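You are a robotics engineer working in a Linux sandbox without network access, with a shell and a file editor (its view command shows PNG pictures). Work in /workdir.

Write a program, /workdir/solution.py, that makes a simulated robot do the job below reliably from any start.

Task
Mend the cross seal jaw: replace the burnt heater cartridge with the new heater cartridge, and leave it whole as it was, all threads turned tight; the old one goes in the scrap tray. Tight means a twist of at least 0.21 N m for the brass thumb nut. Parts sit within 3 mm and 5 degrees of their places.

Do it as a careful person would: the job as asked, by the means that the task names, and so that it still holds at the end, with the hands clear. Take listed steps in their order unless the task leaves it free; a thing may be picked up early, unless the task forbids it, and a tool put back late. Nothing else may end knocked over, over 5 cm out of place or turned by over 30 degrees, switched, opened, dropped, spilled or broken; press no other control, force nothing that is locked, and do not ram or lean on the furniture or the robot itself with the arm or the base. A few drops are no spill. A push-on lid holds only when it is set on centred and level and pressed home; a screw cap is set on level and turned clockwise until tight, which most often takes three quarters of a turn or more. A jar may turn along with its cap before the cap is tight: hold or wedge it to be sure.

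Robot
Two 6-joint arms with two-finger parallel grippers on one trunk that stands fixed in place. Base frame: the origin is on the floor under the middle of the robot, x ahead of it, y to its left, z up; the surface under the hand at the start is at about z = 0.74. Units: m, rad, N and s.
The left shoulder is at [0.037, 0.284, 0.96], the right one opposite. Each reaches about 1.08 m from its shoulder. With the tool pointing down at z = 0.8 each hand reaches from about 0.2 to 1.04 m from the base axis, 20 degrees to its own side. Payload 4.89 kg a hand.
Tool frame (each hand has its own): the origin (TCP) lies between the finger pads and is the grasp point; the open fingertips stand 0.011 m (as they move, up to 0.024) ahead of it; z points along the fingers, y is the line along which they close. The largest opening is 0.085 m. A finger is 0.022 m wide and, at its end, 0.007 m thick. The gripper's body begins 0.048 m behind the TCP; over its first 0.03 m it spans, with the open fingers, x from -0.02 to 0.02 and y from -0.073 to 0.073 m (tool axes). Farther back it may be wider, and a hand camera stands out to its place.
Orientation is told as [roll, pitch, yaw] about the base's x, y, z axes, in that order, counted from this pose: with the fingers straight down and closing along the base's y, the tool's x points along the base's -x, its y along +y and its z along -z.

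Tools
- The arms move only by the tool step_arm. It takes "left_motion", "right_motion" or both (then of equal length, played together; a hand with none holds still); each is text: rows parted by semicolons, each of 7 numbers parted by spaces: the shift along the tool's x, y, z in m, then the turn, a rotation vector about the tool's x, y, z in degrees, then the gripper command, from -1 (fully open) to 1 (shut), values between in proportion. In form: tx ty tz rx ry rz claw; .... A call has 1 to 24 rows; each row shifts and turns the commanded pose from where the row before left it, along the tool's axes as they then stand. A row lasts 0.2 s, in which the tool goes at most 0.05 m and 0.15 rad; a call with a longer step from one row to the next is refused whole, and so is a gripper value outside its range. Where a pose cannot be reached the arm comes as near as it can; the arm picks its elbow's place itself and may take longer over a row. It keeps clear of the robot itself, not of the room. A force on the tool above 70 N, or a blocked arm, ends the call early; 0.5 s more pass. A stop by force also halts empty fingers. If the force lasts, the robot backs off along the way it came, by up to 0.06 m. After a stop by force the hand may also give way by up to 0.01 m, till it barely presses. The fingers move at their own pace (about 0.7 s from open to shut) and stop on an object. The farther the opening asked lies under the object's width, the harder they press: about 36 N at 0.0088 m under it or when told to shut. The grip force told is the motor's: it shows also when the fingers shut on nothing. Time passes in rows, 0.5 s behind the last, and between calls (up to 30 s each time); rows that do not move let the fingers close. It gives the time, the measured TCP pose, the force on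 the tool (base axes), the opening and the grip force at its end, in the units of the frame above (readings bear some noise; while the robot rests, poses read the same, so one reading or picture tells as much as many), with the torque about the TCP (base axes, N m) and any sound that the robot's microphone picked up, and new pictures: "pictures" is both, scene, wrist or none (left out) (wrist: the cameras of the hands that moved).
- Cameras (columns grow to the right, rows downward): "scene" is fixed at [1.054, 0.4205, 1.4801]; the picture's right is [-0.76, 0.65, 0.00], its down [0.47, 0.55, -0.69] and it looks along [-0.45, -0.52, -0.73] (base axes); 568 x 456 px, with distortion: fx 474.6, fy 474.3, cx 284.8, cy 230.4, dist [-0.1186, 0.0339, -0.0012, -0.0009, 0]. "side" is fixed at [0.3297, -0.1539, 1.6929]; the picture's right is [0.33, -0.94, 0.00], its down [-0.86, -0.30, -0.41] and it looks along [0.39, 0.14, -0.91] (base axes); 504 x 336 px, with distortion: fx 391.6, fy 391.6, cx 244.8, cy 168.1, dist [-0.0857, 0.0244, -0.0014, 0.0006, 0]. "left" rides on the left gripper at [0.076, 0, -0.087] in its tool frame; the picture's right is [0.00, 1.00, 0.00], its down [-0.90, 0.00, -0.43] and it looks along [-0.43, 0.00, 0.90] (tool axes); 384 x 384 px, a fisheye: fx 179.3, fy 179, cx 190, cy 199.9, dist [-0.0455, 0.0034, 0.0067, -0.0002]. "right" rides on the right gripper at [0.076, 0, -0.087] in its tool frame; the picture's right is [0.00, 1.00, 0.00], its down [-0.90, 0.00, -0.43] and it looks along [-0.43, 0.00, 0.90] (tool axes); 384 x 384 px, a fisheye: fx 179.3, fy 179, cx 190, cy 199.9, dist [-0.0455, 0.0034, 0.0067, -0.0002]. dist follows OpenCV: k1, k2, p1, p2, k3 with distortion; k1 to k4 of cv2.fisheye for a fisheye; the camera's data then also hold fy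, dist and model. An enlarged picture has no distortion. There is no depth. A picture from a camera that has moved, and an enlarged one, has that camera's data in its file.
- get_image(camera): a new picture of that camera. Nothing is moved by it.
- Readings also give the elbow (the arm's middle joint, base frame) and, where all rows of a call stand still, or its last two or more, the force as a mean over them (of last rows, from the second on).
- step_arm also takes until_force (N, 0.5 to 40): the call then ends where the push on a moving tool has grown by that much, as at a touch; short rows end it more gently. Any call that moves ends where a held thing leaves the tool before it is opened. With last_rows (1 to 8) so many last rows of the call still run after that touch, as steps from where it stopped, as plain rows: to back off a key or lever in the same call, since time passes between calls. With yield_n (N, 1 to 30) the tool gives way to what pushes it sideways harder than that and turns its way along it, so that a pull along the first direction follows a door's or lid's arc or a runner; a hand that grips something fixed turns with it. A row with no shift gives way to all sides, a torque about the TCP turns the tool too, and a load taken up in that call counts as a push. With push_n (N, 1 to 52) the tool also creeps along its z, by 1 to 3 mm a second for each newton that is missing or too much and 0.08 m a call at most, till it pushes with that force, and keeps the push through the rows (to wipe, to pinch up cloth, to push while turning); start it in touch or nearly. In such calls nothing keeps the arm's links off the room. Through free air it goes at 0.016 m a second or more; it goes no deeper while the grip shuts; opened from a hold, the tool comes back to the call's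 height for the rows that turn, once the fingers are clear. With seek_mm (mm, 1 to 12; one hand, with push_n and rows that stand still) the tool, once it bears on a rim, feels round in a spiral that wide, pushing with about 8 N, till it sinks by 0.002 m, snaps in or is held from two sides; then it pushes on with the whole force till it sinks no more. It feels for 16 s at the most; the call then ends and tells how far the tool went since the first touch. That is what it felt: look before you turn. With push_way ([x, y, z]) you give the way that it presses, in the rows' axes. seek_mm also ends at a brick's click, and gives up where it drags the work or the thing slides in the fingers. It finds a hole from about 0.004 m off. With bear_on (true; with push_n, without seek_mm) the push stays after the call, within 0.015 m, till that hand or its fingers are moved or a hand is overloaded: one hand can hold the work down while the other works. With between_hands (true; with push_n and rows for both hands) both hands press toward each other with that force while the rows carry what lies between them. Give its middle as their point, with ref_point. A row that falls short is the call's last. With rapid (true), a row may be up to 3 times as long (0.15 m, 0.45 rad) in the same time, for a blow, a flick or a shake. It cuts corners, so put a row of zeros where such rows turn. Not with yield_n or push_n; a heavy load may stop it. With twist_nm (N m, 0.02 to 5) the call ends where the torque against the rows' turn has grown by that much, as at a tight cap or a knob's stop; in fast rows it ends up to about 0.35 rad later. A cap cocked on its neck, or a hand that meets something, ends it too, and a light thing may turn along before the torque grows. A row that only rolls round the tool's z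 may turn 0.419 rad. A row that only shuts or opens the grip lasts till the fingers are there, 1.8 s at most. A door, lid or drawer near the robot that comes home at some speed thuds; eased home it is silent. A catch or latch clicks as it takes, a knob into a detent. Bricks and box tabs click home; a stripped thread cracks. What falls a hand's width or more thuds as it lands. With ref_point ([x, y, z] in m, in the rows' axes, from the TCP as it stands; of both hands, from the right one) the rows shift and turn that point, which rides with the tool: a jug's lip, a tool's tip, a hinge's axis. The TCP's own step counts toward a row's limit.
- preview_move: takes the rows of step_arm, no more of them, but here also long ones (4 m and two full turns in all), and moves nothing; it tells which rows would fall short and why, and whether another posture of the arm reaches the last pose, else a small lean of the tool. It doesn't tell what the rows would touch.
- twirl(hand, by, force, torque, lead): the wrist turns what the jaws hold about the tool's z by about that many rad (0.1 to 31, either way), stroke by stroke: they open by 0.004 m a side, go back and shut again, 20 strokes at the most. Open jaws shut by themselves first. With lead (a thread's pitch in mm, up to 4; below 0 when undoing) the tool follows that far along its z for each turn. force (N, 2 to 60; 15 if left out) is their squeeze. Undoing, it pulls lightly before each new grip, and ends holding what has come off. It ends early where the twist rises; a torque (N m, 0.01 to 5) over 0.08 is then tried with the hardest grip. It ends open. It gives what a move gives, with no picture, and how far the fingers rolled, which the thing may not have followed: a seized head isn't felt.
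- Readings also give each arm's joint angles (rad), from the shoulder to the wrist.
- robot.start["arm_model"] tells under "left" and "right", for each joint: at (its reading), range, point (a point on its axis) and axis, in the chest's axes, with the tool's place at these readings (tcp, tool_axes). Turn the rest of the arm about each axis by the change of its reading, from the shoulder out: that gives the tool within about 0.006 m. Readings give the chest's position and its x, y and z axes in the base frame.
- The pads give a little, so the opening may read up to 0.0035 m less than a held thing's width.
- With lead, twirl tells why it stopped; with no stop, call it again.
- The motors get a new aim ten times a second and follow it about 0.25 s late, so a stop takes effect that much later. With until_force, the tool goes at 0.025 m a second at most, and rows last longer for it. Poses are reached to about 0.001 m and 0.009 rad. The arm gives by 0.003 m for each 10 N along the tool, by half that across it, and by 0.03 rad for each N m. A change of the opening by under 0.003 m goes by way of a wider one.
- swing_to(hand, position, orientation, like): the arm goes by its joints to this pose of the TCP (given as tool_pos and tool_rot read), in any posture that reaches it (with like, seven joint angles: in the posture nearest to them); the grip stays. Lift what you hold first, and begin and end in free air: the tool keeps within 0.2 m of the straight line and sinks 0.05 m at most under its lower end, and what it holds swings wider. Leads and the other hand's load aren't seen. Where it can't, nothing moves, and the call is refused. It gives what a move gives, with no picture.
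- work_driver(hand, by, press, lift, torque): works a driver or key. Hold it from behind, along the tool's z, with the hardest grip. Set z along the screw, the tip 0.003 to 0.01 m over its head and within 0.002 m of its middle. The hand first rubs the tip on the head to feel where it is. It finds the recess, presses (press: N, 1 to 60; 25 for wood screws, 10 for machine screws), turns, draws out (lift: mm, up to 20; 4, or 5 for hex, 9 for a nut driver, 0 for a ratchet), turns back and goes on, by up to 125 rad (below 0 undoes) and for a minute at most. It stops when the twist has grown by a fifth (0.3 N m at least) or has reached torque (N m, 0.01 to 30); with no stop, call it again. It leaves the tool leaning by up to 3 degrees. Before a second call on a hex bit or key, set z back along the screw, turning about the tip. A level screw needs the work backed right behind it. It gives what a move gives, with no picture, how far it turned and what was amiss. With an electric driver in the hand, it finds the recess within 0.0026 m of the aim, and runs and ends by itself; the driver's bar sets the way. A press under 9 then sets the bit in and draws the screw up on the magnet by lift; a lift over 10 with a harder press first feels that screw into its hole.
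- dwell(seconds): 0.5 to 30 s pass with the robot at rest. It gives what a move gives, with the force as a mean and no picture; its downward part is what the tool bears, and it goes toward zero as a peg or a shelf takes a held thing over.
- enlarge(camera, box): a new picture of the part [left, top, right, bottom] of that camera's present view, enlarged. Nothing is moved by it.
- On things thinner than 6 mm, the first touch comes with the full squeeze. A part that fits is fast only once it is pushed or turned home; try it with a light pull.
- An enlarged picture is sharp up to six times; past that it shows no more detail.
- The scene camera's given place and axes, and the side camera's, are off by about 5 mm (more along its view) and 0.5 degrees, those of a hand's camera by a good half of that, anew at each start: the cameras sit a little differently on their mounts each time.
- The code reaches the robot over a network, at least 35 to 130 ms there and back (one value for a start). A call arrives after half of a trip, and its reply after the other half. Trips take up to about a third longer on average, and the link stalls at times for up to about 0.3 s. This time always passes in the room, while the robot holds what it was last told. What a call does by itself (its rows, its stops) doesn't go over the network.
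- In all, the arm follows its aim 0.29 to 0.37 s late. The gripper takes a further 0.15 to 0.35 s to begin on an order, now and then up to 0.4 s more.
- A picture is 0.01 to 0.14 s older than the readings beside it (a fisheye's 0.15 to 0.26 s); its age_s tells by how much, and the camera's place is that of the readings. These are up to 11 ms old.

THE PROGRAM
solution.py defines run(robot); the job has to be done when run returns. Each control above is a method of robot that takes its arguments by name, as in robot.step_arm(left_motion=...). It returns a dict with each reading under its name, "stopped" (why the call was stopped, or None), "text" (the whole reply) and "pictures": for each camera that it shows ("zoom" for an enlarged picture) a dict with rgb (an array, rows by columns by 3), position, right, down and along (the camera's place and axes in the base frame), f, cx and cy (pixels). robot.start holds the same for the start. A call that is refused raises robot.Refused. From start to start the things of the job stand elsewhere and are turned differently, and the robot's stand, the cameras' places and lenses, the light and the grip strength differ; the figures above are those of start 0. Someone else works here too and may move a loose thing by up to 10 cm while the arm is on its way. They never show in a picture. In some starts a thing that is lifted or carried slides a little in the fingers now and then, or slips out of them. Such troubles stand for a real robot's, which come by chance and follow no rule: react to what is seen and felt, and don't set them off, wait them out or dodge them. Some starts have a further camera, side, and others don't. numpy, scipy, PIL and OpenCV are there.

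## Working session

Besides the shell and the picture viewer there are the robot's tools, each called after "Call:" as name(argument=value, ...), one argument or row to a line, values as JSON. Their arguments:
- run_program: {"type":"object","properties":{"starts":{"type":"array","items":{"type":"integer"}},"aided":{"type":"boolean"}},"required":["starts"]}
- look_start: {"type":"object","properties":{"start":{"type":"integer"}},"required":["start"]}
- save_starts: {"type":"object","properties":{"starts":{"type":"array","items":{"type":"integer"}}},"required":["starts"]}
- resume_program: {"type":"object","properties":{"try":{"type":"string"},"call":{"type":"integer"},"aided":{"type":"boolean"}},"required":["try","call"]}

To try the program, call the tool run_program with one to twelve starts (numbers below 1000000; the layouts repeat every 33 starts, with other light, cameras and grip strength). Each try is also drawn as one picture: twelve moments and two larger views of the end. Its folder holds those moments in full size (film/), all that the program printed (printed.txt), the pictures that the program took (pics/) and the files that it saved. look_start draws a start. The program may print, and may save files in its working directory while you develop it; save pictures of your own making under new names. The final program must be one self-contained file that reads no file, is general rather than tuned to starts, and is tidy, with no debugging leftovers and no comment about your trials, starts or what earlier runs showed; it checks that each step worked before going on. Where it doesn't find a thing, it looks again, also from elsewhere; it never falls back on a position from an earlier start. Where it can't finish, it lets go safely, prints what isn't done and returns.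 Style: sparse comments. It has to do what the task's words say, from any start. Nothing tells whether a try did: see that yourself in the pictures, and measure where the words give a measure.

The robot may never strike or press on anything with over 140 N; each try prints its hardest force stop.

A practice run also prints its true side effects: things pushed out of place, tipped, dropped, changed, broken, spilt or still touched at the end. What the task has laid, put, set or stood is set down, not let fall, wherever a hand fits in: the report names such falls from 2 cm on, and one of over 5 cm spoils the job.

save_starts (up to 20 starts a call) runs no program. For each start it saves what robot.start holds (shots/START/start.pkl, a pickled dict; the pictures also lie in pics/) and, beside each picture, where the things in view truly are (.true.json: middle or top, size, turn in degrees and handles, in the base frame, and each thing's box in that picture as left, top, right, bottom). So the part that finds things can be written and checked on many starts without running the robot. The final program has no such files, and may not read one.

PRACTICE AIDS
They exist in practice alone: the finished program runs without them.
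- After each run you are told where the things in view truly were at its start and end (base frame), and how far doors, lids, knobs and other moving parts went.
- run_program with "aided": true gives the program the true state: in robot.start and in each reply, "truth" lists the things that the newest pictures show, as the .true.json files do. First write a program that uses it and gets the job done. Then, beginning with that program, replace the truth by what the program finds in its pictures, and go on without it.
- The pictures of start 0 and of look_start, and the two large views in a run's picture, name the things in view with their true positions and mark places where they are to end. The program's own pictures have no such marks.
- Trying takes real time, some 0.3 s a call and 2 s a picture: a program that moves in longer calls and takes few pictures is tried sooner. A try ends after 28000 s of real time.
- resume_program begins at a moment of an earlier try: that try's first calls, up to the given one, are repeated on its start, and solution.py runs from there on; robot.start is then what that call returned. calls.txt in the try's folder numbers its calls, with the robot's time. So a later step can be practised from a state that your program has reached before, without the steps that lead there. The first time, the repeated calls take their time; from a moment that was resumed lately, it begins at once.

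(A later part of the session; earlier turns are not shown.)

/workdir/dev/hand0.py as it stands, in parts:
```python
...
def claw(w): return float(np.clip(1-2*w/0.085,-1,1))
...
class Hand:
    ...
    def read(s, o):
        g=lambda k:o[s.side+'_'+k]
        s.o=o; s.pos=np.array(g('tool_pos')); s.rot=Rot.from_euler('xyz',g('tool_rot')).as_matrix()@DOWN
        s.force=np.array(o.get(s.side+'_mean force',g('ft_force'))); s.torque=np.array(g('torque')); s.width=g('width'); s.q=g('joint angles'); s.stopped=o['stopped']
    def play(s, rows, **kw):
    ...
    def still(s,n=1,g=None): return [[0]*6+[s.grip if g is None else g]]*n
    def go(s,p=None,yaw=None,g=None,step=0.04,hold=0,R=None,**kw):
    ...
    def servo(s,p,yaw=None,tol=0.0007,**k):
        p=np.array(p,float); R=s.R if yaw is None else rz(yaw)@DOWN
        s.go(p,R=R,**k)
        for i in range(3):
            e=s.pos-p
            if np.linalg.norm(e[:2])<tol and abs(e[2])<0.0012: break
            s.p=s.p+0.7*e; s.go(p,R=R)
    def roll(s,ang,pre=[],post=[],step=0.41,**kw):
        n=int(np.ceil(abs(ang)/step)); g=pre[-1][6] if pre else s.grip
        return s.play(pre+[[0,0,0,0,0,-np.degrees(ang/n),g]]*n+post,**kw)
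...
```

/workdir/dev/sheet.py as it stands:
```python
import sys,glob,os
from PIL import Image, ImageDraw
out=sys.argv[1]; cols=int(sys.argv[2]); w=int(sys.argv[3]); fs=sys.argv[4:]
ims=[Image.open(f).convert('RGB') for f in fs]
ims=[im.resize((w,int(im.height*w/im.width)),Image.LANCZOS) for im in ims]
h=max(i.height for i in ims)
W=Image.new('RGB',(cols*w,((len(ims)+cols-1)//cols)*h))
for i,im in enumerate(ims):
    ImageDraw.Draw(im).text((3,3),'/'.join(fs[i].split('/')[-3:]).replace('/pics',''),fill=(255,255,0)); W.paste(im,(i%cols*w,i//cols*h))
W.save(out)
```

View /workdir/start0/pics/000_scene.png

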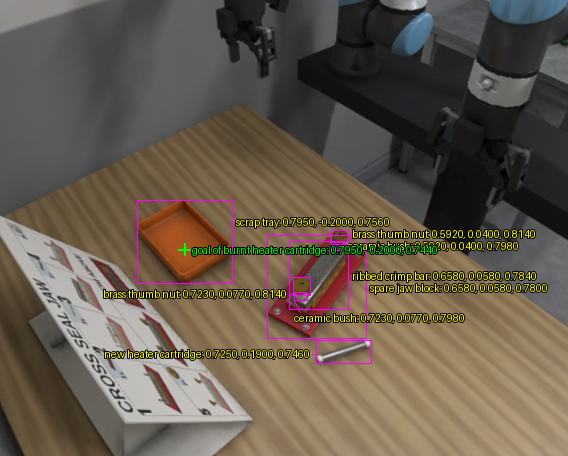

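```bash
cd /workdir && ls runs runs/015_start102 runs/015_start102/pics && cat runs/015_start110/printed.txt | cut -c1-250 && python3 -c "
import pickle,json
d=pickle.load(open('runs/015_start102/data.pkl','rb'))
for x in d: print(x['tag'],x['pos'],x.get('box'),[k for k in x['pic']])
print(json.dumps(d[2]['truth'])[:3000])
"
```

```text
runs:
003_start0
004_start0
005_start0
006_start0
006_start33
007_start0
008_start0
009_start0
010_start0
011_start0
012_start0
013_start0
014_start0
015_start102
015_start104
015_start105
015_start107
015_start109
015_start110
015_start117
015_start119

runs/015_start102:
calls.txt
data.pkl
film
film.png
pics
printed.txt
solution.py

runs/015_start102/pics:
000_left.json
000_left.png
000_right.json
000_right.png
000_scene.json
000_scene.png
000_side.json
000_side.png
003_left.json
003_left.png
004_zoom.json
004_zoom.png
007_zoom.json
007_zoom.png
009_zoom.json
009_zoom.png
011_zoom.json
011_zoom.png
014_zoom.json
014_zoom.png
016_zoom.json
016_zoom.png
018_zoom.json
018_zoom.png
022_zoom.json
022_zoom.png
028_zoom.json
028_zoom.png
040_zoom.json
040_zoom.png
t 29.1 w 0.0125 [([1.0, -1.0, 22.0], 0)]  
t 31.2 w 0.0125 [([1.0, -0.0, 22.0], 0)]  
t 34.3 w 0.0125 [([1.0, 0.0, 22.0], 0)]  
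t 37.3 w 0.0125 [([1.0, -0.0, 23.0], 0)]  
t 39.5 w 0.0 [([-16.0, 5.0, 112.0], 152)]  
survey [0.6998 0.1202 1.0588] None ['position', 'right', 'down', 'along', 'f', 'cx', 'cy', 'fy', 'dist', 'model', 'age_s', 'rgb']
tile [0.6998 0.1202 1.0588] None ['position', 'right', 'down', 'along', 'f', 'cx', 'cy', 'age_s', 'rgb']
cal [0.6725 0.0188 0.96  ] [121, 90, 259, 228] ['position', 'right', 'down', 'along', 'f', 'cx', 'cy', 'age_s', 'rgb']
cal [0.6727 0.0189 0.9603] [120, 89, 259, 228] ['position', 'right', 'down', 'along', 'f', 'cx', 'cy', 'age_s', 'rgb']
cal [0.6727 0.0192 0.9602] [121, 89, 260, 228] ['position', 'right', 'down', 'along', 'f', 'cx', 'cy', 'age_s', 'rgb']
cal [0.672  0.0195 0.8601] [97, 75, 286, 265] ['position', 'right', 'down', 'along', 'f', 'cx', 'cy', 'age_s', 'rgb']
cal [0.6724 0.0194 0.8602] [95, 75, 284, 265] ['position', 'right', 'down', 'along', 'f', 'cx', 'cy', 'age_s', 'rgb']
cal [0.6725 0.0194 0.8603] [94, 74, 284, 264] ['position', 'right', 'down', 'along', 'f', 'cx', 'cy', 'age_s', 'rgb']
rod [0.5819 0.2305 0.8611] [134, 124, 243, 233] ['position', 'right', 'down', 'along', 'f', 'cx', 'cy', 'age_s', 'rgb']
held [0.582  0.2316 0.7683] [106, 130, 267, 291] ['position', 'right', 'down', 'along', 'f', 'cx', 'cy', 'age_s', 'rgb']
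held2 [0.5822 0.231  0.8589] None ['position', 'right', 'down', 'along', 'f', 'cx', 'cy', 'age_s', 'rgb']
[{"name": "spare jaw block", "centre": [0.673, 0.019, 0.78], "size": [0.22, 0.09, 0.08], "yaw": -133.0, "tilt": 0, "foot_top_z": [0.74, 0.82]}, {"name": "new heater cartridge", "centre": [0.582, 0.231, 0.746], "size": [0.1, 0.012, 0.012], "yaw": -167.0, "tilt": 0, "foot_top_z": [0.74, 0.752]}, {"name": "ribbed crimp bar", "centre": [0.673, 0.019, 0.784], "size": [0.16, 0.034, 0.017], "yaw": -133.0, "tilt": 0, "foot_top_z": [0.776, 0.793]}, {"name": "ceramic bush", "centre": [0.719, 0.069, 0.798], "size": [0.022, 0.022, 0.016], "yaw": -133.0, "tilt": 0, "foot_top_z": [0.79, 0.806]}, {"name": "ceramic bush", "centre": [0.627, -0.031, 0.798], "size": [0.022, 0.022, 0.016], "yaw": -133.0, "tilt": 0, "foot_top_z": [0.79, 0.806]}, {"name": "brass thumb nut", "centre": [0.719, 0.069, 0.814], "size": [0.03, 0.03, 0.017], "yaw": -133.0, "tilt": 0, "foot_top_z": [0.806, 0.823]}, {"name": "brass thumb nut", "centre": [0.627, -0.031, 0.814], "size": [0.03, 0.03, 0.017], "yaw": -133.0, "tilt": 0, "foot_top_z": [0.806, 0.823]}, {"name": "scrap tray", "top": [0.795, -0.25, 0.744], "size": [0.172, 0.112], "yaw": -90.0}, {"name": "scrap tray", "centre": [0.795, -0.25, 0.756], "size": [0.18, 0.12, 0.032], "yaw": -90.0, "tilt": 0, "foot_top_z": [0.74, 0.772]}, {"name": "jaw leaflet", "centre": [1.053, 0.037, 0.873], "size": [0.42, 0.193, 0.265], "yaw": -104.0, "tilt": 0, "foot_top_z": [0.74, 1.005]}]
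```

```bash
cd /workdir && for r in 009 010 014; do echo == $r; sed -n '/^def run/,$p' runs/${r}_start0/solution.py | cut -c1-260; done; grep -n "def unscrew" -A22 dev/base.py | cut -c1-240; head -30 runs/009_start0/printed.txt | cut -c1-200; ls runs/003_start0/pics runs/004_start0/pics
```

```text
== 009
def run(robot):
    a=A2(robot,'left'); a.g=0
    A=(0.592,0.040);B=(0.723,0.077);C=(0.6575,0.0585); Y=np.radians(16)
    unscrew(robot,a,B)
    a.mv([a.p[0],a.p[1],0.88]); a.roll(-2.7)
    put(robot,a,(0.53,0.16),0.767,0.05)
    pick(robot,a,A,0.8175,0.04,Y); put(robot,a,(0.53,0.23),0.7675,0.04)
    pick(robot,a,B,0.8175,0.04,Y); put(robot,a,(0.60,0.23),0.7675,0.04)
    a.mv([0.70,0.07,0.88],[0,0,Y],g=-1); robot.enlarge(camera='left',box=[100,90,290,280])
    pick(robot,a,C,0.803,0.05,Y,0.055); robot.enlarge(camera='left',box=[60,60,320,320]); put(robot,a,(0.62,0.32),0.767,0.05)
    a.mv([0.70,0.07,0.88],[0,0,Y],g=-1); robot.enlarge(camera='left',box=[100,90,290,280])
    a.mv([*C,0.85],[0,0,Y-np.pi/2]); robot.enlarge(camera='left',box=[90,120,290,320]); robot.enlarge(camera='left',box=[150,150,230,230])
    robot.enlarge(camera='scene',box=[260,225,380,370])
    tr(robot.get_image(camera='left'))
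== 010
def run(robot):
    a=A2(robot,'left'); a.g=-1
    A=(0.592,0.040);B=(0.723,0.077);C=(0.6575,0.0585); Y=np.radians(16)
    pick_rod(robot,a,C,0.776,Y)
    put(robot,a,(0.70,-0.08),0.766,0.03)
    pick_rod(robot,a,(0.725,0.19),0.74,np.radians(-22))
    insert(robot,a,C,0.81,0.798,Y); a.rows([G(gcmd(0.024))]); a.mv([*C,0.85]); robot.enlarge(camera='left',box=[90,90,290,290])
    pick(robot,a,(0.62,0.32),0.7675,0.05,0)
    insert(robot,a,C,0.854,0.803,Y,8); robot.enlarge(camera='left',box=[60,60,320,320])
    if a.last['left_tool_pos'][2]>0.806: return
    a.rows([G(gcmd(0.05))]); a.mv([*C,0.88])
    pick(robot,a,(0.53,0.23),0.7675,0.04,0)
    insert(robot,a,A,0.854,0.8175,Y)
    if a.last['left_tool_pos'][2]>0.82: return
    a.rows([G(gcmd(0.04))]); a.mv([*A,0.88])
    pick(robot,a,(0.601,0.229),0.7675,0.04,0)
    insert(robot,a,B,0.854,0.8175,Y)
    if a.last['left_tool_pos'][2]>0.82: return
    a.rows([G(gcmd(0.04))]); a.mv([*B,0.88])
    pick(robot,a,(0.6,0.161),0.767,0.046,0)
    insert(robot,a,A,0.853,0.840,2.4)
    tr(robot.get_image(camera='scene'))
== 014
def run(robot):
    a=Hand(robot,'left',1.0)
    A=(0.592,0.040);B=(0.723,0.077);C=(0.6575,0.0585); Y=np.radians(16)
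    u=np.array([np.cos(Y),np.sin(Y)]);v=np.array([-u[1],u[0]])
    slide(a,0.8065)
    a.play([[0,0,-0.002,0,0,0,a.grip]]+a.still(1,claw(0.05))); a.go([*C,0.87])
    pick(a,(0.529,0.23),0.7675,0.04,0)
    over(a,A,0.856,Y)
    probe(a,A,u,[-3,-2,2,3],0.851,0.838)
    a.servo([*(A+u*0.0035),0.850])
    a.play(a.still(4),push_n=8,seek_mm=5); a.log('seek'); print(a.o['text'].split('chest axes')[1]); a.p=a.pos.copy()
    slide(a,0.8175)
    a.play([[0,0,-0.002,0,0,0,a.grip]]+a.still(1,claw(0.04))); a.go([*A,0.87])
    pick(a,(0.602,0.229),0.7675,0.04,0)
    over(a,B,0.856,Y); a.servo([*B,0.851])
    slide(a,0.8175)
    a.play([[0,0,-0.002,0,0,0,a.grip]]+a.still(1,claw(0.04))); a.go([*B,0.87])
    pick(a,(0.6,0.161),0.767,0.046,0)
    over(a,A,0.856,2.4)
    probe(a,A,u,[-3,-2,2,3,0],0.851,0.839)
    tr(robot.get_image(camera='scene'))
84:def unscrew(robot,a,xy):
85-    x,y=xy
86-    a.mv([x,y,0.88],g=gcmd(0.046))
87-    a.roll(-2.95-a.q7())
88-    a.mv([x,y,0.845]); a.servo([x,y,0.8335]); a.log('at')
89-    for k in range(7):
90-        a.roll(5.9,pre=[G(1),[0,0,-0.00118,0,0,0,1]]); a.log('turned')
91-        if k<6: a.roll(-5.9,pre=[G(gcmd(0.040))])
92-    a.mv(a.p+[0,0,0.02],step=0.005,hold=2,until_force=8); a.log('up')
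93-def put(robot,a,xy,z,w,yaw=0):
94-    a.mv([a.p[0],a.p[1],0.88])
95-    a.mv([*xy,0.88],[0,0,yaw]); a.mv([*xy,z+0.012],step=0.03)
96-    a.mv([*xy,z-0.005],until_force=3,step=0.004); a.log('down')
97-    a.rows([G(gcmd(w))]); snap(robot,a.h)
98-    a.mv([*xy,0.88])
99-def pick(robot,a,xy,z,w,yaw,lift=0.04):
100-    a.mv([*xy,0.88],[0,0,yaw],g=gcmd(w)); a.mv([*xy,z+0.015],step=0.03); a.servo([*xy,z]); snap(robot,a.h)
101-    a.rows([G(1),G(1),G(1)]); a.log('shut')
102-    a.mv(a.p+[0,0,lift],step=0.005,hold=2,until_force=10); a.log('up'); snap(robot,a.h)
103-def pick_rod(robot,a,xy,zs,yaw):
104-    a.mv([a.p[0],a.p[1],0.87]); a.mv([*xy,0.87],[0,0,yaw],g=gcmd(0.024)); a.mv([*xy,zs+0.045],step=0.03); a.servo([*xy,zs+0.031])
105-    a.mv(a.p-[0,0,0.015],until_force=3,step=0.004); a.log('touch')
106-    a.mv(a.p+[0,0,0.0008],hold=2); a.log('back')
at [0.7232, 0.0776, 0.8338] [0.003, 0.007, 3.044] F [0.0, 0.3, 0.1] T [-0.01, 0.02, -0.04] w 0.0463 0.0  t 112.3 
turned [0.7233, 0.0768, 0.8348] [-0.002, 0.005, 2.661] F [0.1, -3.9, 4.1] T [-0.03, 0.02, -0.01] w 0.0295 35.8  t 117.0 
turned [0.7238, 0.0766, 0.8345] [0.0, 0.005, 2.66] F [0.4, -3.4, -1.2] T [0.01, 0.08, -0.01] w 0.0302 35.4  t 126.3 
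turned [0.7233, 0.0767, 0.8359] [-0.002, 0.002, 2.658] F [-1.4, -2.5, -0.1] T [0.03, -0.06, -0.04] w 0.0299 36.1  t 135.4 
turned [0.7226, 0.0772, 0.8366] [0.0, 0.002, 2.658] F [0.9, -4.6, -0.8] T [0.06, 0.06, 0.0] w 0.0292 35.7  t 144.5 
turned [0.7226, 0.0774, 0.8396] [-0.002, 0.005, 2.658] F [0.1, -0.8, 0.6] T [-0.04, 0.03, -0.01] w 0.0294 35.7  t 154.0 
turned [0.7223, 0.0773, 0.8398] [-0.002, 0.0, 2.663] F [-6.1, -0.8, 0.6] T [0.03, -0.02, -0.02] w 0.0297 35.8  t 162.8 
turned [0.7235, 0.0771, 0.8406] [-0.002, 0.005, 2.661] F [-0.4, -1.3, -0.2] T [0.01, 0.02, 0.0] w 0.0289 36.1  t 172.1 
up [0.7237, 0.0779, 0.8605] [-0.002, 0.005, 2.661] F [-0.13, 0.31, -0.61] T [-0.01, 0.0, -0.02] w 0.0289 36.1  t 174.3 
down [0.529, 0.1604, 0.7666] [-0.002, 0.0, 0.002] F [0.2, -0.1, 0.2] T [0.03, -0.03, 0.01] w 0.0289 36.0 stopped in row 5 (left hand): the force on the tool changed by as much as was asked; the comman
shut [0.5917, 0.0403, 0.8177] [0.002, -0.002, 0.283] F [0.07, -0.3, 0.13] T [-0.01, 0.01, -0.01] w 0.0218 35.6  t 193.0 
up [0.5935, 0.0393, 0.8573] [0.002, -0.002, 0.283] F [-0.03, -0.05, 0.03] T [0.0, 0.01, 0.0] w 0.0218 35.6  t 195.9 
down [0.5291, 0.2301, 0.7677] [0.002, -0.002, 0.0] F [-0.1, -0.4, 1.0] T [0.04, -0.01, -0.03] w 0.0218 35.9 stopped in row 5 (left hand): the force on the tool changed by as much as was asked; the com
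shut [0.7232, 0.0772, 0.8179] [-0.002, 0.003, 0.279] F [0.08, -0.13, 0.09] T [0.03, -0.02, 0.04] w 0.0218 36.6  t 212.3 
up [0.724, 0.077, 0.856] [-0.002, 0.003, 0.279] F [0.21, 0.01, -0.04] T [0.01, -0.05, 0.01] w 0.0218 35.6  t 215.3 
down [0.6013, 0.2288, 0.7677] [0.0, 0.005, 0.005] F [1.5, -0.2, 0.2] T [-0.01, 0.0, 0.0] w 0.0218 35.9 stopped in row 5 (left hand): the force on the tool changed by as much as was asked; the commande
shut [0.6578, 0.0585, 0.8032] [-0.002, -0.005, 0.277] F [-0.3, -0.1, 0.42] T [-0.02, 0.28, -0.05] w 0.0341 35.6  t 233.4 
up [0.6578, 0.0595, 0.8576] [-0.002, -0.002, 0.277] F [-0.31, 0.24, -4.94] T [0.01, 0.01, 0.05] w 0.0341 36.5  t 237.0 
down [0.6203, 0.3202, 0.7677] [-0.003, -0.002, 0.0] F [0.3, 0.3, -6.4] T [0.0, -0.02, -0.01] w 0.0341 35.5 stopped in row 5 (left hand): the force on the tool changed by as much as was asked; the comm
    spare jaw block [0.658, 0.058, 0.78] [0.22, 0.09, 0.08] -164.0 0 [0.74, 0.82]
    new heater cartridge [0.725, 0.19, 0.746] [0.1, 0.012, 0.012] -22.0 0 [0.74, 0.752]
    ribbed crimp bar [0.62, 0.32, 0.748] [0.16, 0.034, 0.017] -180.0 0 [0.74, 0.757]
    ceramic bush [0.601, 0.229, 0.748] [0.022, 0.022, 0.016] -180.0 0 [0.74, 0.756]
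    ceramic bush [0.53, 0.23, 0.748] [0.022, 0.022, 0.016] 180.0 0 [0.74, 0.756]
    brass thumb nut [0.53, 0.16, 0.748] [0.03, 0.03, 0.017] -109.0 0 [0.74, 0.757]
    brass thumb nut [0.6, 0.161, 0.748] [0.03, 0.03, 0.017] -139.0 0 [0.74, 0.757]
    burnt heater cartridge [0.658, 0.058, 0.778] [0.1, 0.012, 0.012] -164.0 0 [0.772, 0.784]
    scrap tray [0.795, -0.2, 0.756] [0.18, 0.12, 0.032] -90.0 0 [0.74, 0.772]
    jaw leaflet [1.02, -0.025, 0.873] [0.42, 0.193, 0.265] -88.0 0 [0.74, 1.005]
runs/003_start0/pics:
000_left.json
000_left.png
000_right.json
000_right.png
000_scene.json
000_scene.png
000_side.json
000_side.png
001_zoom.json
001_zoom.png
002_zoom.json
002_zoom.png
003_zoom.json
003_zoom.png
004_zoom.json
004_zoom.png
005_zoom.json
005_zoom.png
006_zoom.json
006_zoom.png
008_left.json
008_left.png
009_zoom.json
009_zoom.png
010_zoom.json
010_zoom.png
013_left.json
013_left.png
014_zoom.json
014_zoom.png
015_zoom.json
015_zoom.png
018_left.json
018_left.png

runs/004_start0/pics:
000_left.json
000_left.png
000_right.json
000_right.png
000_scene.json
000_scene.png
000_side.json
000_side.png
010_zoom.json
010_zoom.png
012_zoom.json
012_zoom.png
015_scene.json
015_scene.png
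018_scene.json
018_scene.png
019_zoom.json
019_zoom.png
```

```bash
cd /workdir && python3 dev/sheet.py view/a.png 4 400 runs/003_start0/pics/*zoom.png runs/009_start0/pics/*zoom.png
```

```text
(no output)
```

View /workdir/view/a.png

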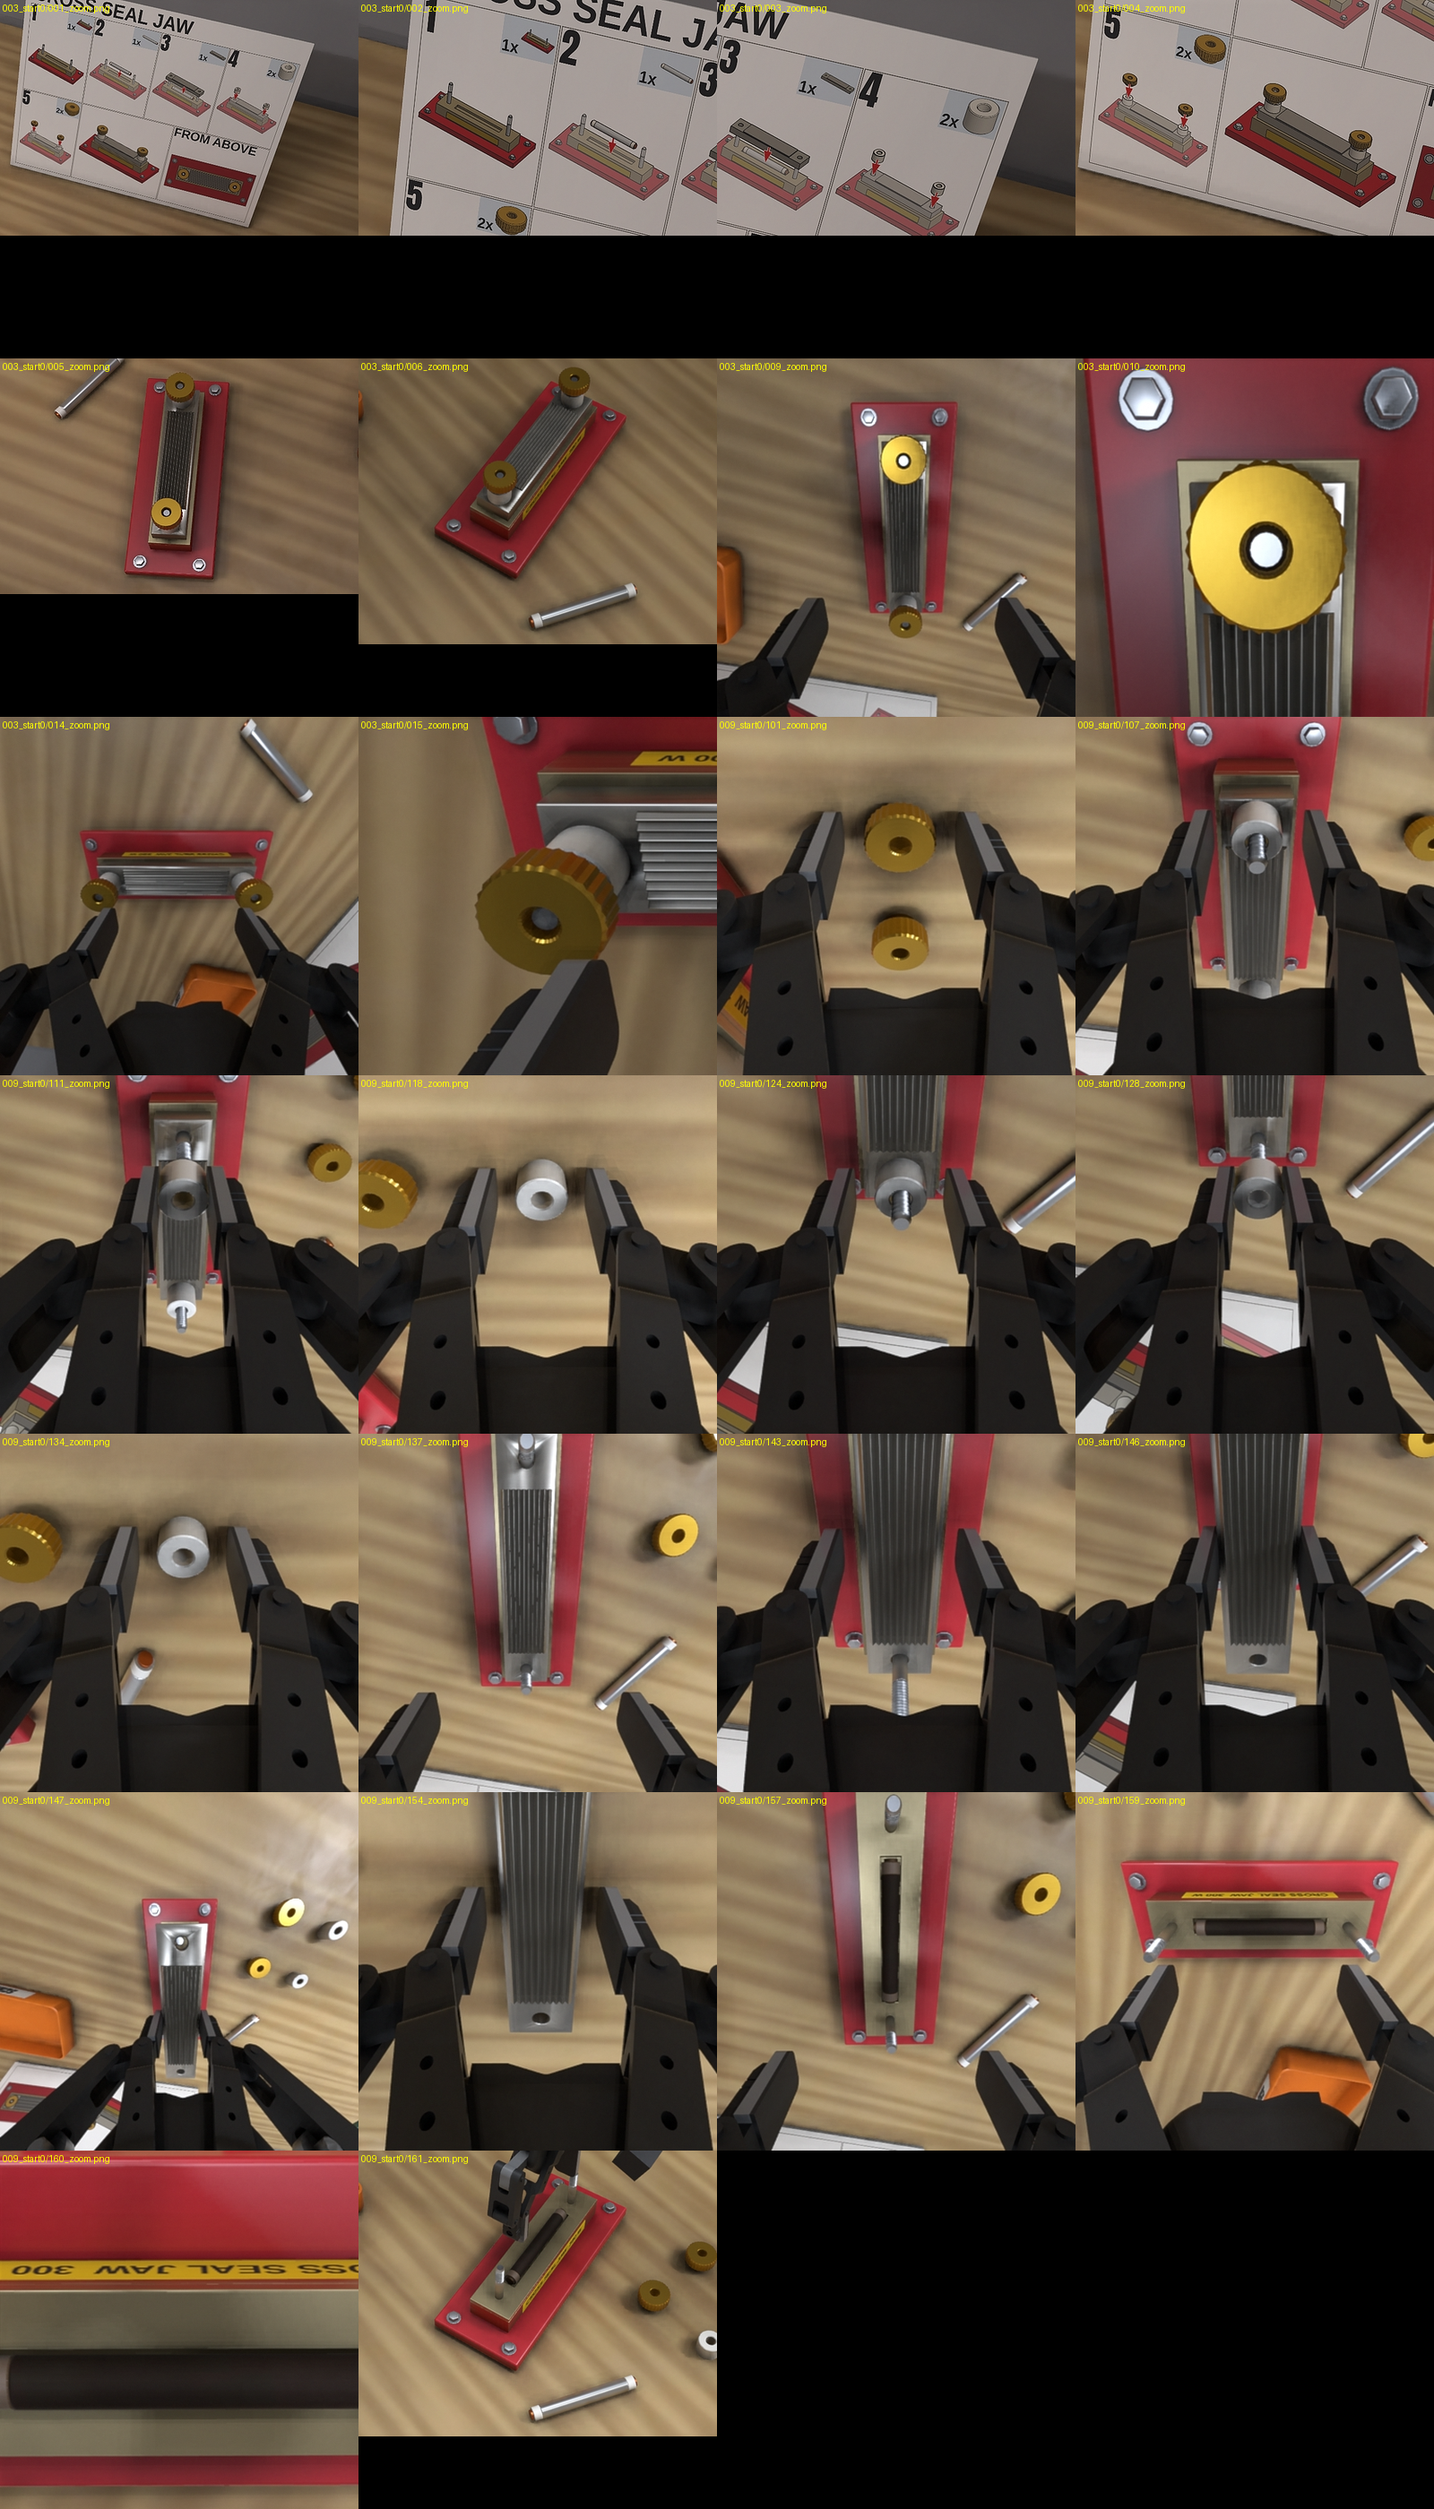

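```bash
cd /workdir && cat dev/hand0.py dev/exp.py > solution.py && cat >> solution.py <<'EOF'
def lg(a,tag):
    print(tag,'z %.4f q7 %.2f'%(a.pos[2],a.q[6]),'F',a.force.round(1).tolist(),'Tz',a.torque[2],'w',a.width,(a.stopped or '')[8:70],a.o['t'],[a.o[k] for k in a.o if 'sound' in k] or '',[ (t['yaw'],t['centre'][2]) for t in a.o.get('truth',[]) if 'centre' in t and ('block' in t['name'] or ('nut' in t['name'] and t['centre'][0]>0.7))])
def run(robot):
    a=Hand(robot,'left'); B=(0.7232,0.0772)
    a.go([*B,0.88],g=claw(0.046)); a.roll(-2.95-a.q[6]); a.go([*B,0.848]); a.servo([*B,0.8335])
    a.play(a.still(1,1)+a.still(2,1)); lg(a,'shut')
    for i in range(6):
        a.roll(0.03,post=a.still(2)); lg(a,'undo')
    a.roll(2.95-a.q[6],pre=[[0,0,-0.00118,0,0,0,1]]); lg(a,'s0')
    for k in range(6):
        a.roll(-5.9,pre=a.still(1,claw(0.04)))
        a.roll(5.9,pre=a.still(1,1)+[[0,0,-0.00118,0,0,0,1]])
    a.go(a.p+[0,0,0.02],step=0.005,until_force=8,hold=2); lg(a,'up')
    a.servo([*B,0.853]); a.go([*B,0.835],step=0.004,until_force=4); lg(a,'touch')
    a.go([*B,a.pos[2]-0.0015],hold=2); lg(a,'press')
    for k in range(9):
        ok=a.roll(-5.9,pre=a.still(1,1)+[[0,0,0.00118,0,0,0,1]],twist_nm=0.1,step=0.41 if k<5 else 0.15); lg(a,'on%d'%k)
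        if not ok: break
        a.roll(5.9,pre=a.still(1,claw(0.04)))
    a.play(a.still(3)); lg(a,'rest')
    for i in range(12):
        a.roll(-0.04,post=a.still(2)); lg(a,'tight')
        if abs(a.torque[2])>0.45: break
    a.play(a.still(1,claw(0.046))); a.go([*B,0.9])
EOF
```

```text
(no output)
```

Call:
run_program(
  starts=[0],
  aided=true,
)

```text
start 0: the program ran to its end; ended at 170 s after 59 calls; force stops 0; side effects: none; picture: runs/016_start0/film.png
truly, at the start (base frame, m): spare jaw block middle [0.658, 0.058, 0.78], turned -164.0 degrees; new heater cartridge middle [0.725, 0.19, 0.746], turned -22.0 degrees; ribbed crimp bar middle [0.658, 0.058, 0.784], turned -164.0 degrees; ceramic bush middle [0.723, 0.077, 0.798], turned -164.0 degrees; ceramic bush middle [0.592, 0.04, 0.798], turned -164.0 degrees; brass thumb nut middle [0.723, 0.077, 0.814], turned -164.0 degrees; brass thumb nut middle [0.592, 0.04, 0.814], turned -164.0 degrees; scrap tray top [0.795, -0.2, 0.744], turned -90.0 degrees; scrap tray middle [0.795, -0.2, 0.756], turned -90.0 degrees
truly, at the end (base frame, m): spare jaw block middle [0.658, 0.058, 0.78], turned -164.0 degrees; new heater cartridge middle [0.725, 0.19, 0.746], turned -22.0 degrees; ribbed crimp bar middle [0.658, 0.058, 0.784], turned -164.0 degrees; ceramic bush middle [0.723, 0.077, 0.798], turned -164.0 degrees; ceramic bush middle [0.592, 0.04, 0.798], turned -164.0 degrees; brass thumb nut middle [0.723, 0.077, 0.814], turned 24.0 degrees; brass thumb nut middle [0.592, 0.04, 0.814], turned -164.0 degrees; scrap tray top [0.795, -0.2, 0.744], turned -90.0 degrees; jaw leaflet middle [1.02, -0.025, 0.873], turned -88.0 degrees; scrap tray middle [0.795, -0.2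, 0.756], turned -90.0 degrees
4)]
s0 z 0.8349 q7 2.95 F [-4.9, -2.0, -0.4] Tz -0.03 w 0.0297  21.1  [(-164.0, 0.78), (173.0, 0.816)]
up z 0.8629 q7 2.96 F [0.1, -0.0, -0.7] Tz 0.01 w 0.0292  78.6  [(-164.0, 0.78), (43.0, 0.842)]
touch z 0.8425 q7 2.96 F [0.0, 0.2, 0.9] Tz 0.01 w 0.0292 in row 5 (left hand): the force on the tool changed by as much 82.1  [(-164.0, 0.78), (44.0, 0.822)]
press z 0.8425 q7 2.96 F [-2.3, -1.3, 2.0] Tz -0.07 w 0.0292  83.5  [(-164.0, 0.78), (44.0, 0.822)]
on0 z 0.8413 q7 -2.94 F [1.5, -3.6, 1.1] Tz 0.04 w 0.0292  87.7  [(-164.0, 0.78), (67.0, 0.821)]
on1 z 0.8388 q7 -2.95 F [2.3, -2.0, 1.5] Tz 0.01 w 0.0294  97.0  [(-164.0, 0.78), (89.0, 0.82)]
on2 z 0.8371 q7 -2.95 F [3.2, -3.6, 0.3] Tz -0.01 w 0.0302  106.1  [(-164.0, 0.78), (111.0, 0.818)]
on3 z 0.8360 q7 -2.94 F [-0.2, -2.3, -1.1] Tz 0.06 w 0.0289  115.6  [(-164.0, 0.78), (133.0, 0.817)]
on4 z 0.8353 q7 -2.95 F [-4.1, 1.4, 0.4] Tz 0.06 w 0.0293  124.9  [(-164.0, 0.78), (156.0, 0.816)]
on5 z 0.8337 q7 -2.94 F [-2.3, -2.0, -0.5] Tz 0.05 w 0.0302  140.1  [(-164.0, 0.78), (178.0, 0.815)]
on6 z 0.8337 q7 0.56 F [-1.1, -0.7, 1.4] Tz -0.09 w 0.0301 in row 20 (left hand): the torque grew by the amount asked; th 149.6  [(-164.0, 0.78), (41.0, 0.814)]
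rest z 0.8337 q7 0.57 F [0.2, -0.2, 0.2] Tz -0.02 w 0.0301  151.0  [(-164.0, 0.78), (42.0, 0.814)]
tight z 0.8337 q7 0.54 F [0.1, -0.1, -0.0] Tz 0.1 w 0.0301  152.3  [(-164.0, 0.78), (40.0, 0.814)]
tight z 0.8337 q7 0.50 F [0.0, -0.0, 0.1] Tz 0.13 w 0.0301  153.7  [(-164.0, 0.78), (37.0, 0.814)]
tight z 0.8337 q7 0.46 F [0.5, 0.1, 0.2] Tz 0.18 w 0.0301  155.0  [(-164.0, 0.78), (35.0, 0.814)]
tight z 0.8337 q7 0.42 F [-0.6, 0.4, 0.2] Tz 0.17 w 0.0301  156.4  [(-164.0, 0.78), (33.0, 0.814)]
tight z 0.8337 q7 0.38 F [-0.0, -0.2, 0.3] Tz 0.15 w 0.0301  157.7  [(-164.0, 0.78), (31.0, 0.814)]
tight z 0.8337 q7 0.34 F [-0.2, 0.0, 0.3] Tz 0.16 w 0.0301  159.1  [(-164.0, 0.78), (29.0, 0.814)]
tight z 0.8336 q7 0.30 F [0.1, -0.1, 0.1] Tz 0.09 w 0.0301  160.4  [(-164.0, 0.78), (27.0, 0.814)]
tight z 0.8336 q7 0.26 F [0.0, 0.1, -0.1] Tz 0.17 w 0.0301  161.8  [(-164.0, 0.78), (25.0, 0.814)]
tight z 0.8336 q7 0.22 F [0.0, 0.2, 0.0] Tz 0.2 w 0.0301  163.1  [(-164.0, 0.78), (25.0, 0.814)]
tight z 0.8335 q7 0.18 F [-0.8, -2.2, 0.1] Tz 0.24 w 0.0301  164.4  [(-164.0, 0.78), (24.0, 0.814)]
tight z 0.8335 q7 0.14 F [0.4, -0.4, -0.1] Tz 0.2 w 0.0301  165.8  [(-164.0, 0.78), (24.0, 0.814)]
tight z 0.8335 q7 0.10 F [-0.4, -0.1, 0.1] Tz 0.14 w 0.0294  167.1  [(-164.0, 0.78), (24.0, 0.814)]
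```

```bash
cd /workdir && head -9 runs/016_start0/printed.txt | cut -c1-200; tail -8 runs/016_start0/calls.txt | cut -c1-300; grep -n "Tz\|torque" runs/00[4-8]_start0/printed.txt | head -20 | cut -c1-220
```

```text
shut z 0.8338 q7 -2.95 F [-0.1, -1.9, 0.3] Tz 0.01 w 0.0297  9.3  [(-164.0, 0.78), (-164.0, 0.814)]
undo z 0.8338 q7 -2.92 F [-2.1, -2.6, 0.4] Tz -0.03 w 0.0297  10.6  [(-164.0, 0.78), (-163.0, 0.814)]
undo z 0.8338 q7 -2.89 F [-1.8, -2.6, -0.1] Tz -0.09 w 0.0297  11.9  [(-164.0, 0.78), (-161.0, 0.814)]
undo z 0.8339 q7 -2.86 F [-1.8, -2.9, 0.2] Tz -0.03 w 0.0297  13.3  [(-164.0, 0.78), (-159.0, 0.814)]
undo z 0.8339 q7 -2.83 F [-1.0, -2.7, -0.2] Tz -0.05 w 0.0297  14.6  [(-164.0, 0.78), (-158.0, 0.814)]
undo z 0.8339 q7 -2.80 F [-1.6, -2.5, -0.2] Tz -0.05 w 0.0297  16.0  [(-164.0, 0.78), (-156.0, 0.814)]
undo z 0.8339 q7 -2.77 F [-2.1, -2.7, 0.0] Tz -0.03 w 0.0297  17.3  [(-164.0, 0.78), (-155.0, 0.814)]
s0 z 0.8349 q7 2.95 F [-4.9, -2.0, -0.4] Tz -0.03 w 0.0297  21.1  [(-164.0, 0.78), (173.0, 0.816)]
up z 0.8629 q7 2.96 F [0.1, -0.0, -0.7] Tz 0.01 w 0.0292  78.6  [(-164.0, 0.78), (43.0, 0.842)]
52 160.4 s step_arm
53 161.8 s step_arm
54 163.1 s step_arm
55 164.4 s step_arm
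56 165.8 s step_arm
57 167.1 s step_arm
58 168.5 s step_arm
59 169.7 s step_arm
runs/004_start0/printed.txt:14:left_torque: [-0.01, -0.04, 0.0]
runs/004_start0/printed.txt:23:right_torque: [0.0, 0.04, -0.02]
runs/004_start0/printed.txt:32:dict_keys(['stopped', 'text', 't', 'left_tool_pos', 'left_tool_rot', 'left_ft_force', 'left_mean force', 'left_torque', 'left_width', 'left_grip_force', 'left_joint angles', 'left_elbow', '
runs/004_start0/printed.txt:40:left_torque: [0.0, -0.01, 0.01]
runs/004_start0/printed.txt:49:right_torque: [-0.02, 0.0, 0.01]
runs/005_start0/printed.txt:1:{'stopped': None, 't': 173.8, 'left_tool_pos': [0.5922, 0.0394, 0.8451], 'left_tool_rot': [-0.012, -0.007, 2.178], 'left_ft_force': [-0.3, 0.8, -0.2], 'left_mean force': [-0.07, 0.09, -0.04]
runs/005_start0/printed.txt:5:{'stopped': None, 't': 251.1, 'left_tool_pos': [0.5918, 0.0397, 0.8493], 'left_tool_rot': [0.007, -0.013, 0.375], 'left_ft_force': [0.0, 0.0, -0.3], 'left_mean force': [-0.12, 0.03, 0.04], '
runs/005_start0/printed.txt:9:{'stopped': 'the grip shut on nothing', 't': 315.6, 'left_tool_pos': [0.591, 0.0383, 0.8544], 'left_tool_rot': [0.014, 0.005, -0.879], 'left_ft_force': [0.4, -0.3, -0.8], 'left_mean force': 
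```

```bash
cd /workdir && sed -n 38,48p runs/016_start0/calls.txt; cat dev/hand0.py dev/exp.py > solution.py && cat >> solution.py <<'EOF'
def lg(a,tag):
    print(tag,'z %.4f q7 %.2f'%(a.pos[2],a.q[6]),'F',a.force.round(1).tolist(),'Tz',a.torque[2],'w',a.width,(a.stopped or '')[8:50],a.o['t'],[a.o[k] for k in a.o if 'sound' in k] or '',[ (t['yaw']) for t in a.o.get('truth',[]) if 'centre' in t and ('block' in t['name'] or ('nut' in t['name'] and t['centre'][0]>0.7))])
def run(robot):
    a=Hand(robot,'left',1.0); B=(0.7232,0.0772)
    lg(a,'start')
    for tw in (0.15,0.2,0.25,0.3,0.35,0.4):
        a.roll(-0.6,step=0.03,twist_nm=tw); lg(a,'tw%.2f'%tw)
        T=[]
        for i in range(4): a.read(robot.dwell(seconds=0.5)); T.append(a.torque[2])
        print(T)
        a.play(a.still(1,claw(0.04))); a.roll(0.56-a.q[6]); a.play(a.still(1,1))
    a.play(a.still(1,claw(0.04)))
    o=robot.twirl(hand='left',by=-1.0,force=40,torque=0.35,lead=1.25); a.read(o); lg(a,'twirl'); print(o['text'].split('chest axes')[1][60:700], o['stopped'])
EOF
```

```text
38 120.2 s step_arm
39 124.9 s step_arm
40 129.7 s step_arm
41 135.8 s step_arm
42 140.1 s step_arm
43 144.5 s step_arm
44 149.6 s step_arm
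45 151.0 s step_arm
46 152.3 s step_arm
47 153.7 s step_arm
48 155.0 s step_arm
```

Call:
resume_program(
  try="016_start0",
  call=45,
  aided=true,
)

```text
start 0: the program ran to its end; ended at 217 s after 50 calls; force stops 0; side effects: none; picture: runs/017_start0/film.png
truly, at the start (base frame, m): spare jaw block middle [0.658, 0.058, 0.78], turned -164.0 degrees; new heater cartridge middle [0.725, 0.19, 0.746], turned -22.0 degrees; ribbed crimp bar middle [0.658, 0.058, 0.784], turned -164.0 degrees; ceramic bush middle [0.723, 0.077, 0.798], turned -164.0 degrees; ceramic bush middle [0.592, 0.04, 0.798], turned -164.0 degrees; brass thumb nut middle [0.723, 0.077, 0.814], turned -164.0 degrees; brass thumb nut middle [0.592, 0.04, 0.814], turned -164.0 degrees; scrap tray top [0.795, -0.2, 0.744], turned -90.0 degrees; scrap tray middle [0.795, -0.2, 0.756], turned -90.0 degrees
truly, at the end (base frame, m): spare jaw block middle [0.658, 0.059, 0.78], turned -164.0 degrees; new heater cartridge middle [0.725, 0.19, 0.746], turned -22.0 degrees; ribbed crimp bar middle [0.658, 0.059, 0.784], turned -164.0 degrees; ceramic bush middle [0.723, 0.077, 0.798], turned -164.0 degrees; ceramic bush middle [0.592, 0.04, 0.798], turned -164.0 degrees; brass thumb nut middle [0.723, 0.077, 0.815], turned 83.0 degrees; brass thumb nut middle [0.592, 0.04, 0.814], turned -164.0 degrees; scrap tray top [0.795, -0.2, 0.744], turned -90.0 degrees; scrap tray middle [0.795, -0.2, 0.756], turned -90.0 degrees; jaw leaflet middle [1.02, -0.025, 0.873], turned -88.0 degrees
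start z 0.8340 q7 0.58 F [0.2, -0.1, 0.1] Tz -0.03 w 0.0303  149.8  [-164.0, 43.0]
tw0.15 z 0.8340 q7 0.51 F [-0.9, 1.9, 0.2] Tz -0.11 w 0.0303 in row 4 (left hand): the torque grew by t 151.5  [-164.0, 38.0]
[np.float64(-0.03), np.float64(-0.06), np.float64(0.06), np.float64(0.01)]
tw0.20 z 0.8340 q7 0.49 F [-1.0, -1.3, 0.0] Tz -0.17 w 0.0296 in row 3 (left hand): the torque grew by t 161.1  [-164.0, 35.0]
[np.float64(-0.13), np.float64(-0.05), np.float64(0.11), np.float64(0.08)]
tw0.25 z 0.8340 q7 0.49 F [-0.2, 1.0, 1.0] Tz -0.07 w 0.0298 in row 3 (left hand): the torque grew by t 171.0  [-164.0, 31.0]
[np.float64(0.07), np.float64(-0.01), np.float64(0.09), np.float64(0.16)]
tw0.30 z 0.8339 q7 0.51 F [-0.5, -0.4, 0.2] Tz -0.26 w 0.0291 in row 3 (left hand): the torque grew by t 180.7  [-164.0, 28.0]
[np.float64(-0.1), np.float64(-0.02), np.float64(-0.01), np.float64(0.03)]
tw0.35 z 0.8339 q7 0.49 F [0.1, 0.1, 0.1] Tz -0.21 w 0.0288 in row 3 (left hand): the torque grew by t 190.1  [-164.0, 27.0]
[np.float64(-0.15), np.float64(-0.12), np.float64(-0.08), np.float64(0.04)]
tw0.40 z 0.8339 q7 0.46 F [-1.0, 1.5, 1.1] Tz -0.06 w 0.0293 in row 5 (left hand): the torque grew by t 200.0  [-164.0, 25.0]
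[np.float64(-0.03), np.float64(-0.07), np.float64(-0.03), np.float64(-0.05)]
twirl z 0.8340 q7 1.56 F [0.2, -0.0, -0.0] Tz -0.02 w 0.0444  217.2  [-164.0, 83.0]
s rolled: -0.995
strokes: 1 None
```

```bash
cd /workdir && python3 - <<'EOF'
s=open('solution.py').read()
s=s[:s.index('def run(robot):')]+'''
def run(robot):
    a=Hand(robot,'left',1.0); B=(0.7232,0.0772)
    lg(a,'start')
    a.play(a.still(1,claw(0.04)))
    o=robot.twirl(hand='left',by=1.0,force=40,torque=0.3,lead=1.25); a.read(o); lg(a,'twirl'); print(o['text'].split('chest axes')[1][40:700], o['stopped']); a.p=a.pos.copy(); a.R=a.rot.copy()
    a.grip=claw(0.04)
    for tw in (0.3,0.5,0.7,0.9,1.2):
        a.play(a.still(1,claw(0.04))); a.roll(0.56-a.q[6]); a.play(a.still(1,1)); lg(a,'grip')
        a.roll(-0.6,step=0.03,twist_nm=tw); lg(a,'tw%.2f'%tw)
    a.play(a.still(1,claw(0.04))); a.roll(0.56-a.q[6]); a.play(a.still(1,1))
    a.roll(1.5,step=0.03,twist_nm=0.21); lg(a,'undo')
    a.roll(2.5-a.q[6]); lg(a,'undo')
    a.roll(-5,twist_nm=0.15); lg(a,'fast')
'''
open('solution.py','w').write(s)
EOF
```

```text
(no output)
```

Call:
resume_program(
  try="016_start0",
  call=45,
  aided=true,
)

```text
start 0: the program ran to its end; ended at 215 s after 28 calls; force stops 0; side effects: jaw nut is still touched; picture: runs/018_start0/film.png
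truly, at the start (base frame, m): spare jaw block middle [0.658, 0.058, 0.78], turned -164.0 degrees; new heater cartridge middle [0.725, 0.19, 0.746], turned -22.0 degrees; ribbed crimp bar middle [0.658, 0.058, 0.784], turned -164.0 degrees; ceramic bush middle [0.723, 0.077, 0.798], turned -164.0 degrees; ceramic bush middle [0.592, 0.04, 0.798], turned -164.0 degrees; brass thumb nut middle [0.723, 0.077, 0.814], turned -164.0 degrees; brass thumb nut middle [0.592, 0.04, 0.814], turned -164.0 degrees; scrap tray top [0.795, -0.2, 0.744], turned -90.0 degrees; scrap tray middle [0.795, -0.2, 0.756], turned -90.0 degrees
truly, at the end (base frame, m): spare jaw block middle [0.658, 0.058, 0.78], turned -164.0 degrees; new heater cartridge middle [0.725, 0.19, 0.746], turned -22.0 degrees; ribbed crimp bar middle [0.658, 0.058, 0.784], turned -164.0 degrees; ceramic bush middle [0.723, 0.077, 0.798], turned -164.0 degrees; ceramic bush middle [0.592, 0.04, 0.798], turned -164.0 degrees; brass thumb nut middle [0.723, 0.077, 0.814], turned 33.0 degrees; brass thumb nut middle [0.592, 0.04, 0.814], turned -164.0 degrees; scrap tray top [0.795, -0.2, 0.744], turned -90.0 degrees; scrap tray middle [0.795, -0.2, 0.756], turned -90.0 degrees; jaw leaflet middle [1.02, -0.025, 0.873], turned -88.0 degrees
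start z 0.8340 q7 0.58 F [0.2, -0.1, 0.1] Tz -0.03 w 0.0303  149.8  [-164.0, 43.0]
twirl z 0.8339 q7 0.29 F [0.1, 0.0, -0.0] Tz 0.02 w 0.0446 t at the wrist rose to the torque asked fo 164.9  [-164.0, 25.0]
0, 0.0, 1.0]]
fingers rolled: 0.14
strokes: 2
stopped: the twist at the wrist rose to the torque asked for the twist at the wrist rose to the torque asked for
grip z 0.8340 q7 0.56 F [0.2, 0.1, 0.3] Tz 0.02 w 0.0293  169.2  [-164.0, 25.0]
tw0.30 z 0.8339 q7 0.46 F [-0.1, 0.8, 0.2] Tz -0.25 w 0.0287 in row 5 (left hand): the torque grew by t 170.8  [-164.0, 25.0]
grip z 0.8339 q7 0.56 F [0.2, -0.6, 0.1] Tz -0.08 w 0.0297  174.4  [-164.0, 25.0]
tw0.50 z 0.8339 q7 0.36 F [-0.3, 1.8, 0.0] Tz -0.15 w 0.0294 in row 8 (left hand): the torque grew by t 177.9  [-164.0, 21.0]
grip z 0.8331 q7 0.56 F [0.1, 0.1, 0.2] Tz 0.01 w 0.0295  181.8  [-164.0, 21.0]
tw0.70 z 0.8318 q7 -0.03 F [0.0, -1.5, -3.2] Tz 0.25 w 0.0295  188.5  [-164.0, 15.0]
grip z 0.8340 q7 0.56 F [-0.1, 0.4, 0.2] Tz -0.02 w 0.0299  192.6  [-164.0, 15.0]
tw0.90 z 0.8339 q7 -0.03 F [0.6, -2.9, 0.5] Tz 0.24 w 0.0299  198.1  [-164.0, 14.0]
grip z 0.8351 q7 0.56 F [0.3, -1.1, 0.4] Tz 0.02 w 0.03  202.0  [-164.0, 14.0]
tw1.20 z 0.8343 q7 -0.03 F [-1.2, 0.3, 2.3] Tz 0.27 w 0.03  207.1  [-164.0, 13.0]
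undo z 0.8335 q7 0.59 F [0.2, -0.4, 1.2] Tz 0.38 w 0.0299 in row 3 (left hand): the torque grew by t 212.0  [-164.0, 14.0]
undo z 0.8338 q7 2.49 F [3.5, -2.4, 0.0] Tz -0.03 w 0.0291  213.8  [-164.0, 109.0]
fast z 0.8335 q7 1.14 F [0.0, -1.0, 0.1] Tz -0.22 w 0.0289 in row 6 (left hand): the torque grew by t 215.4  [-164.0, 33.0]
```

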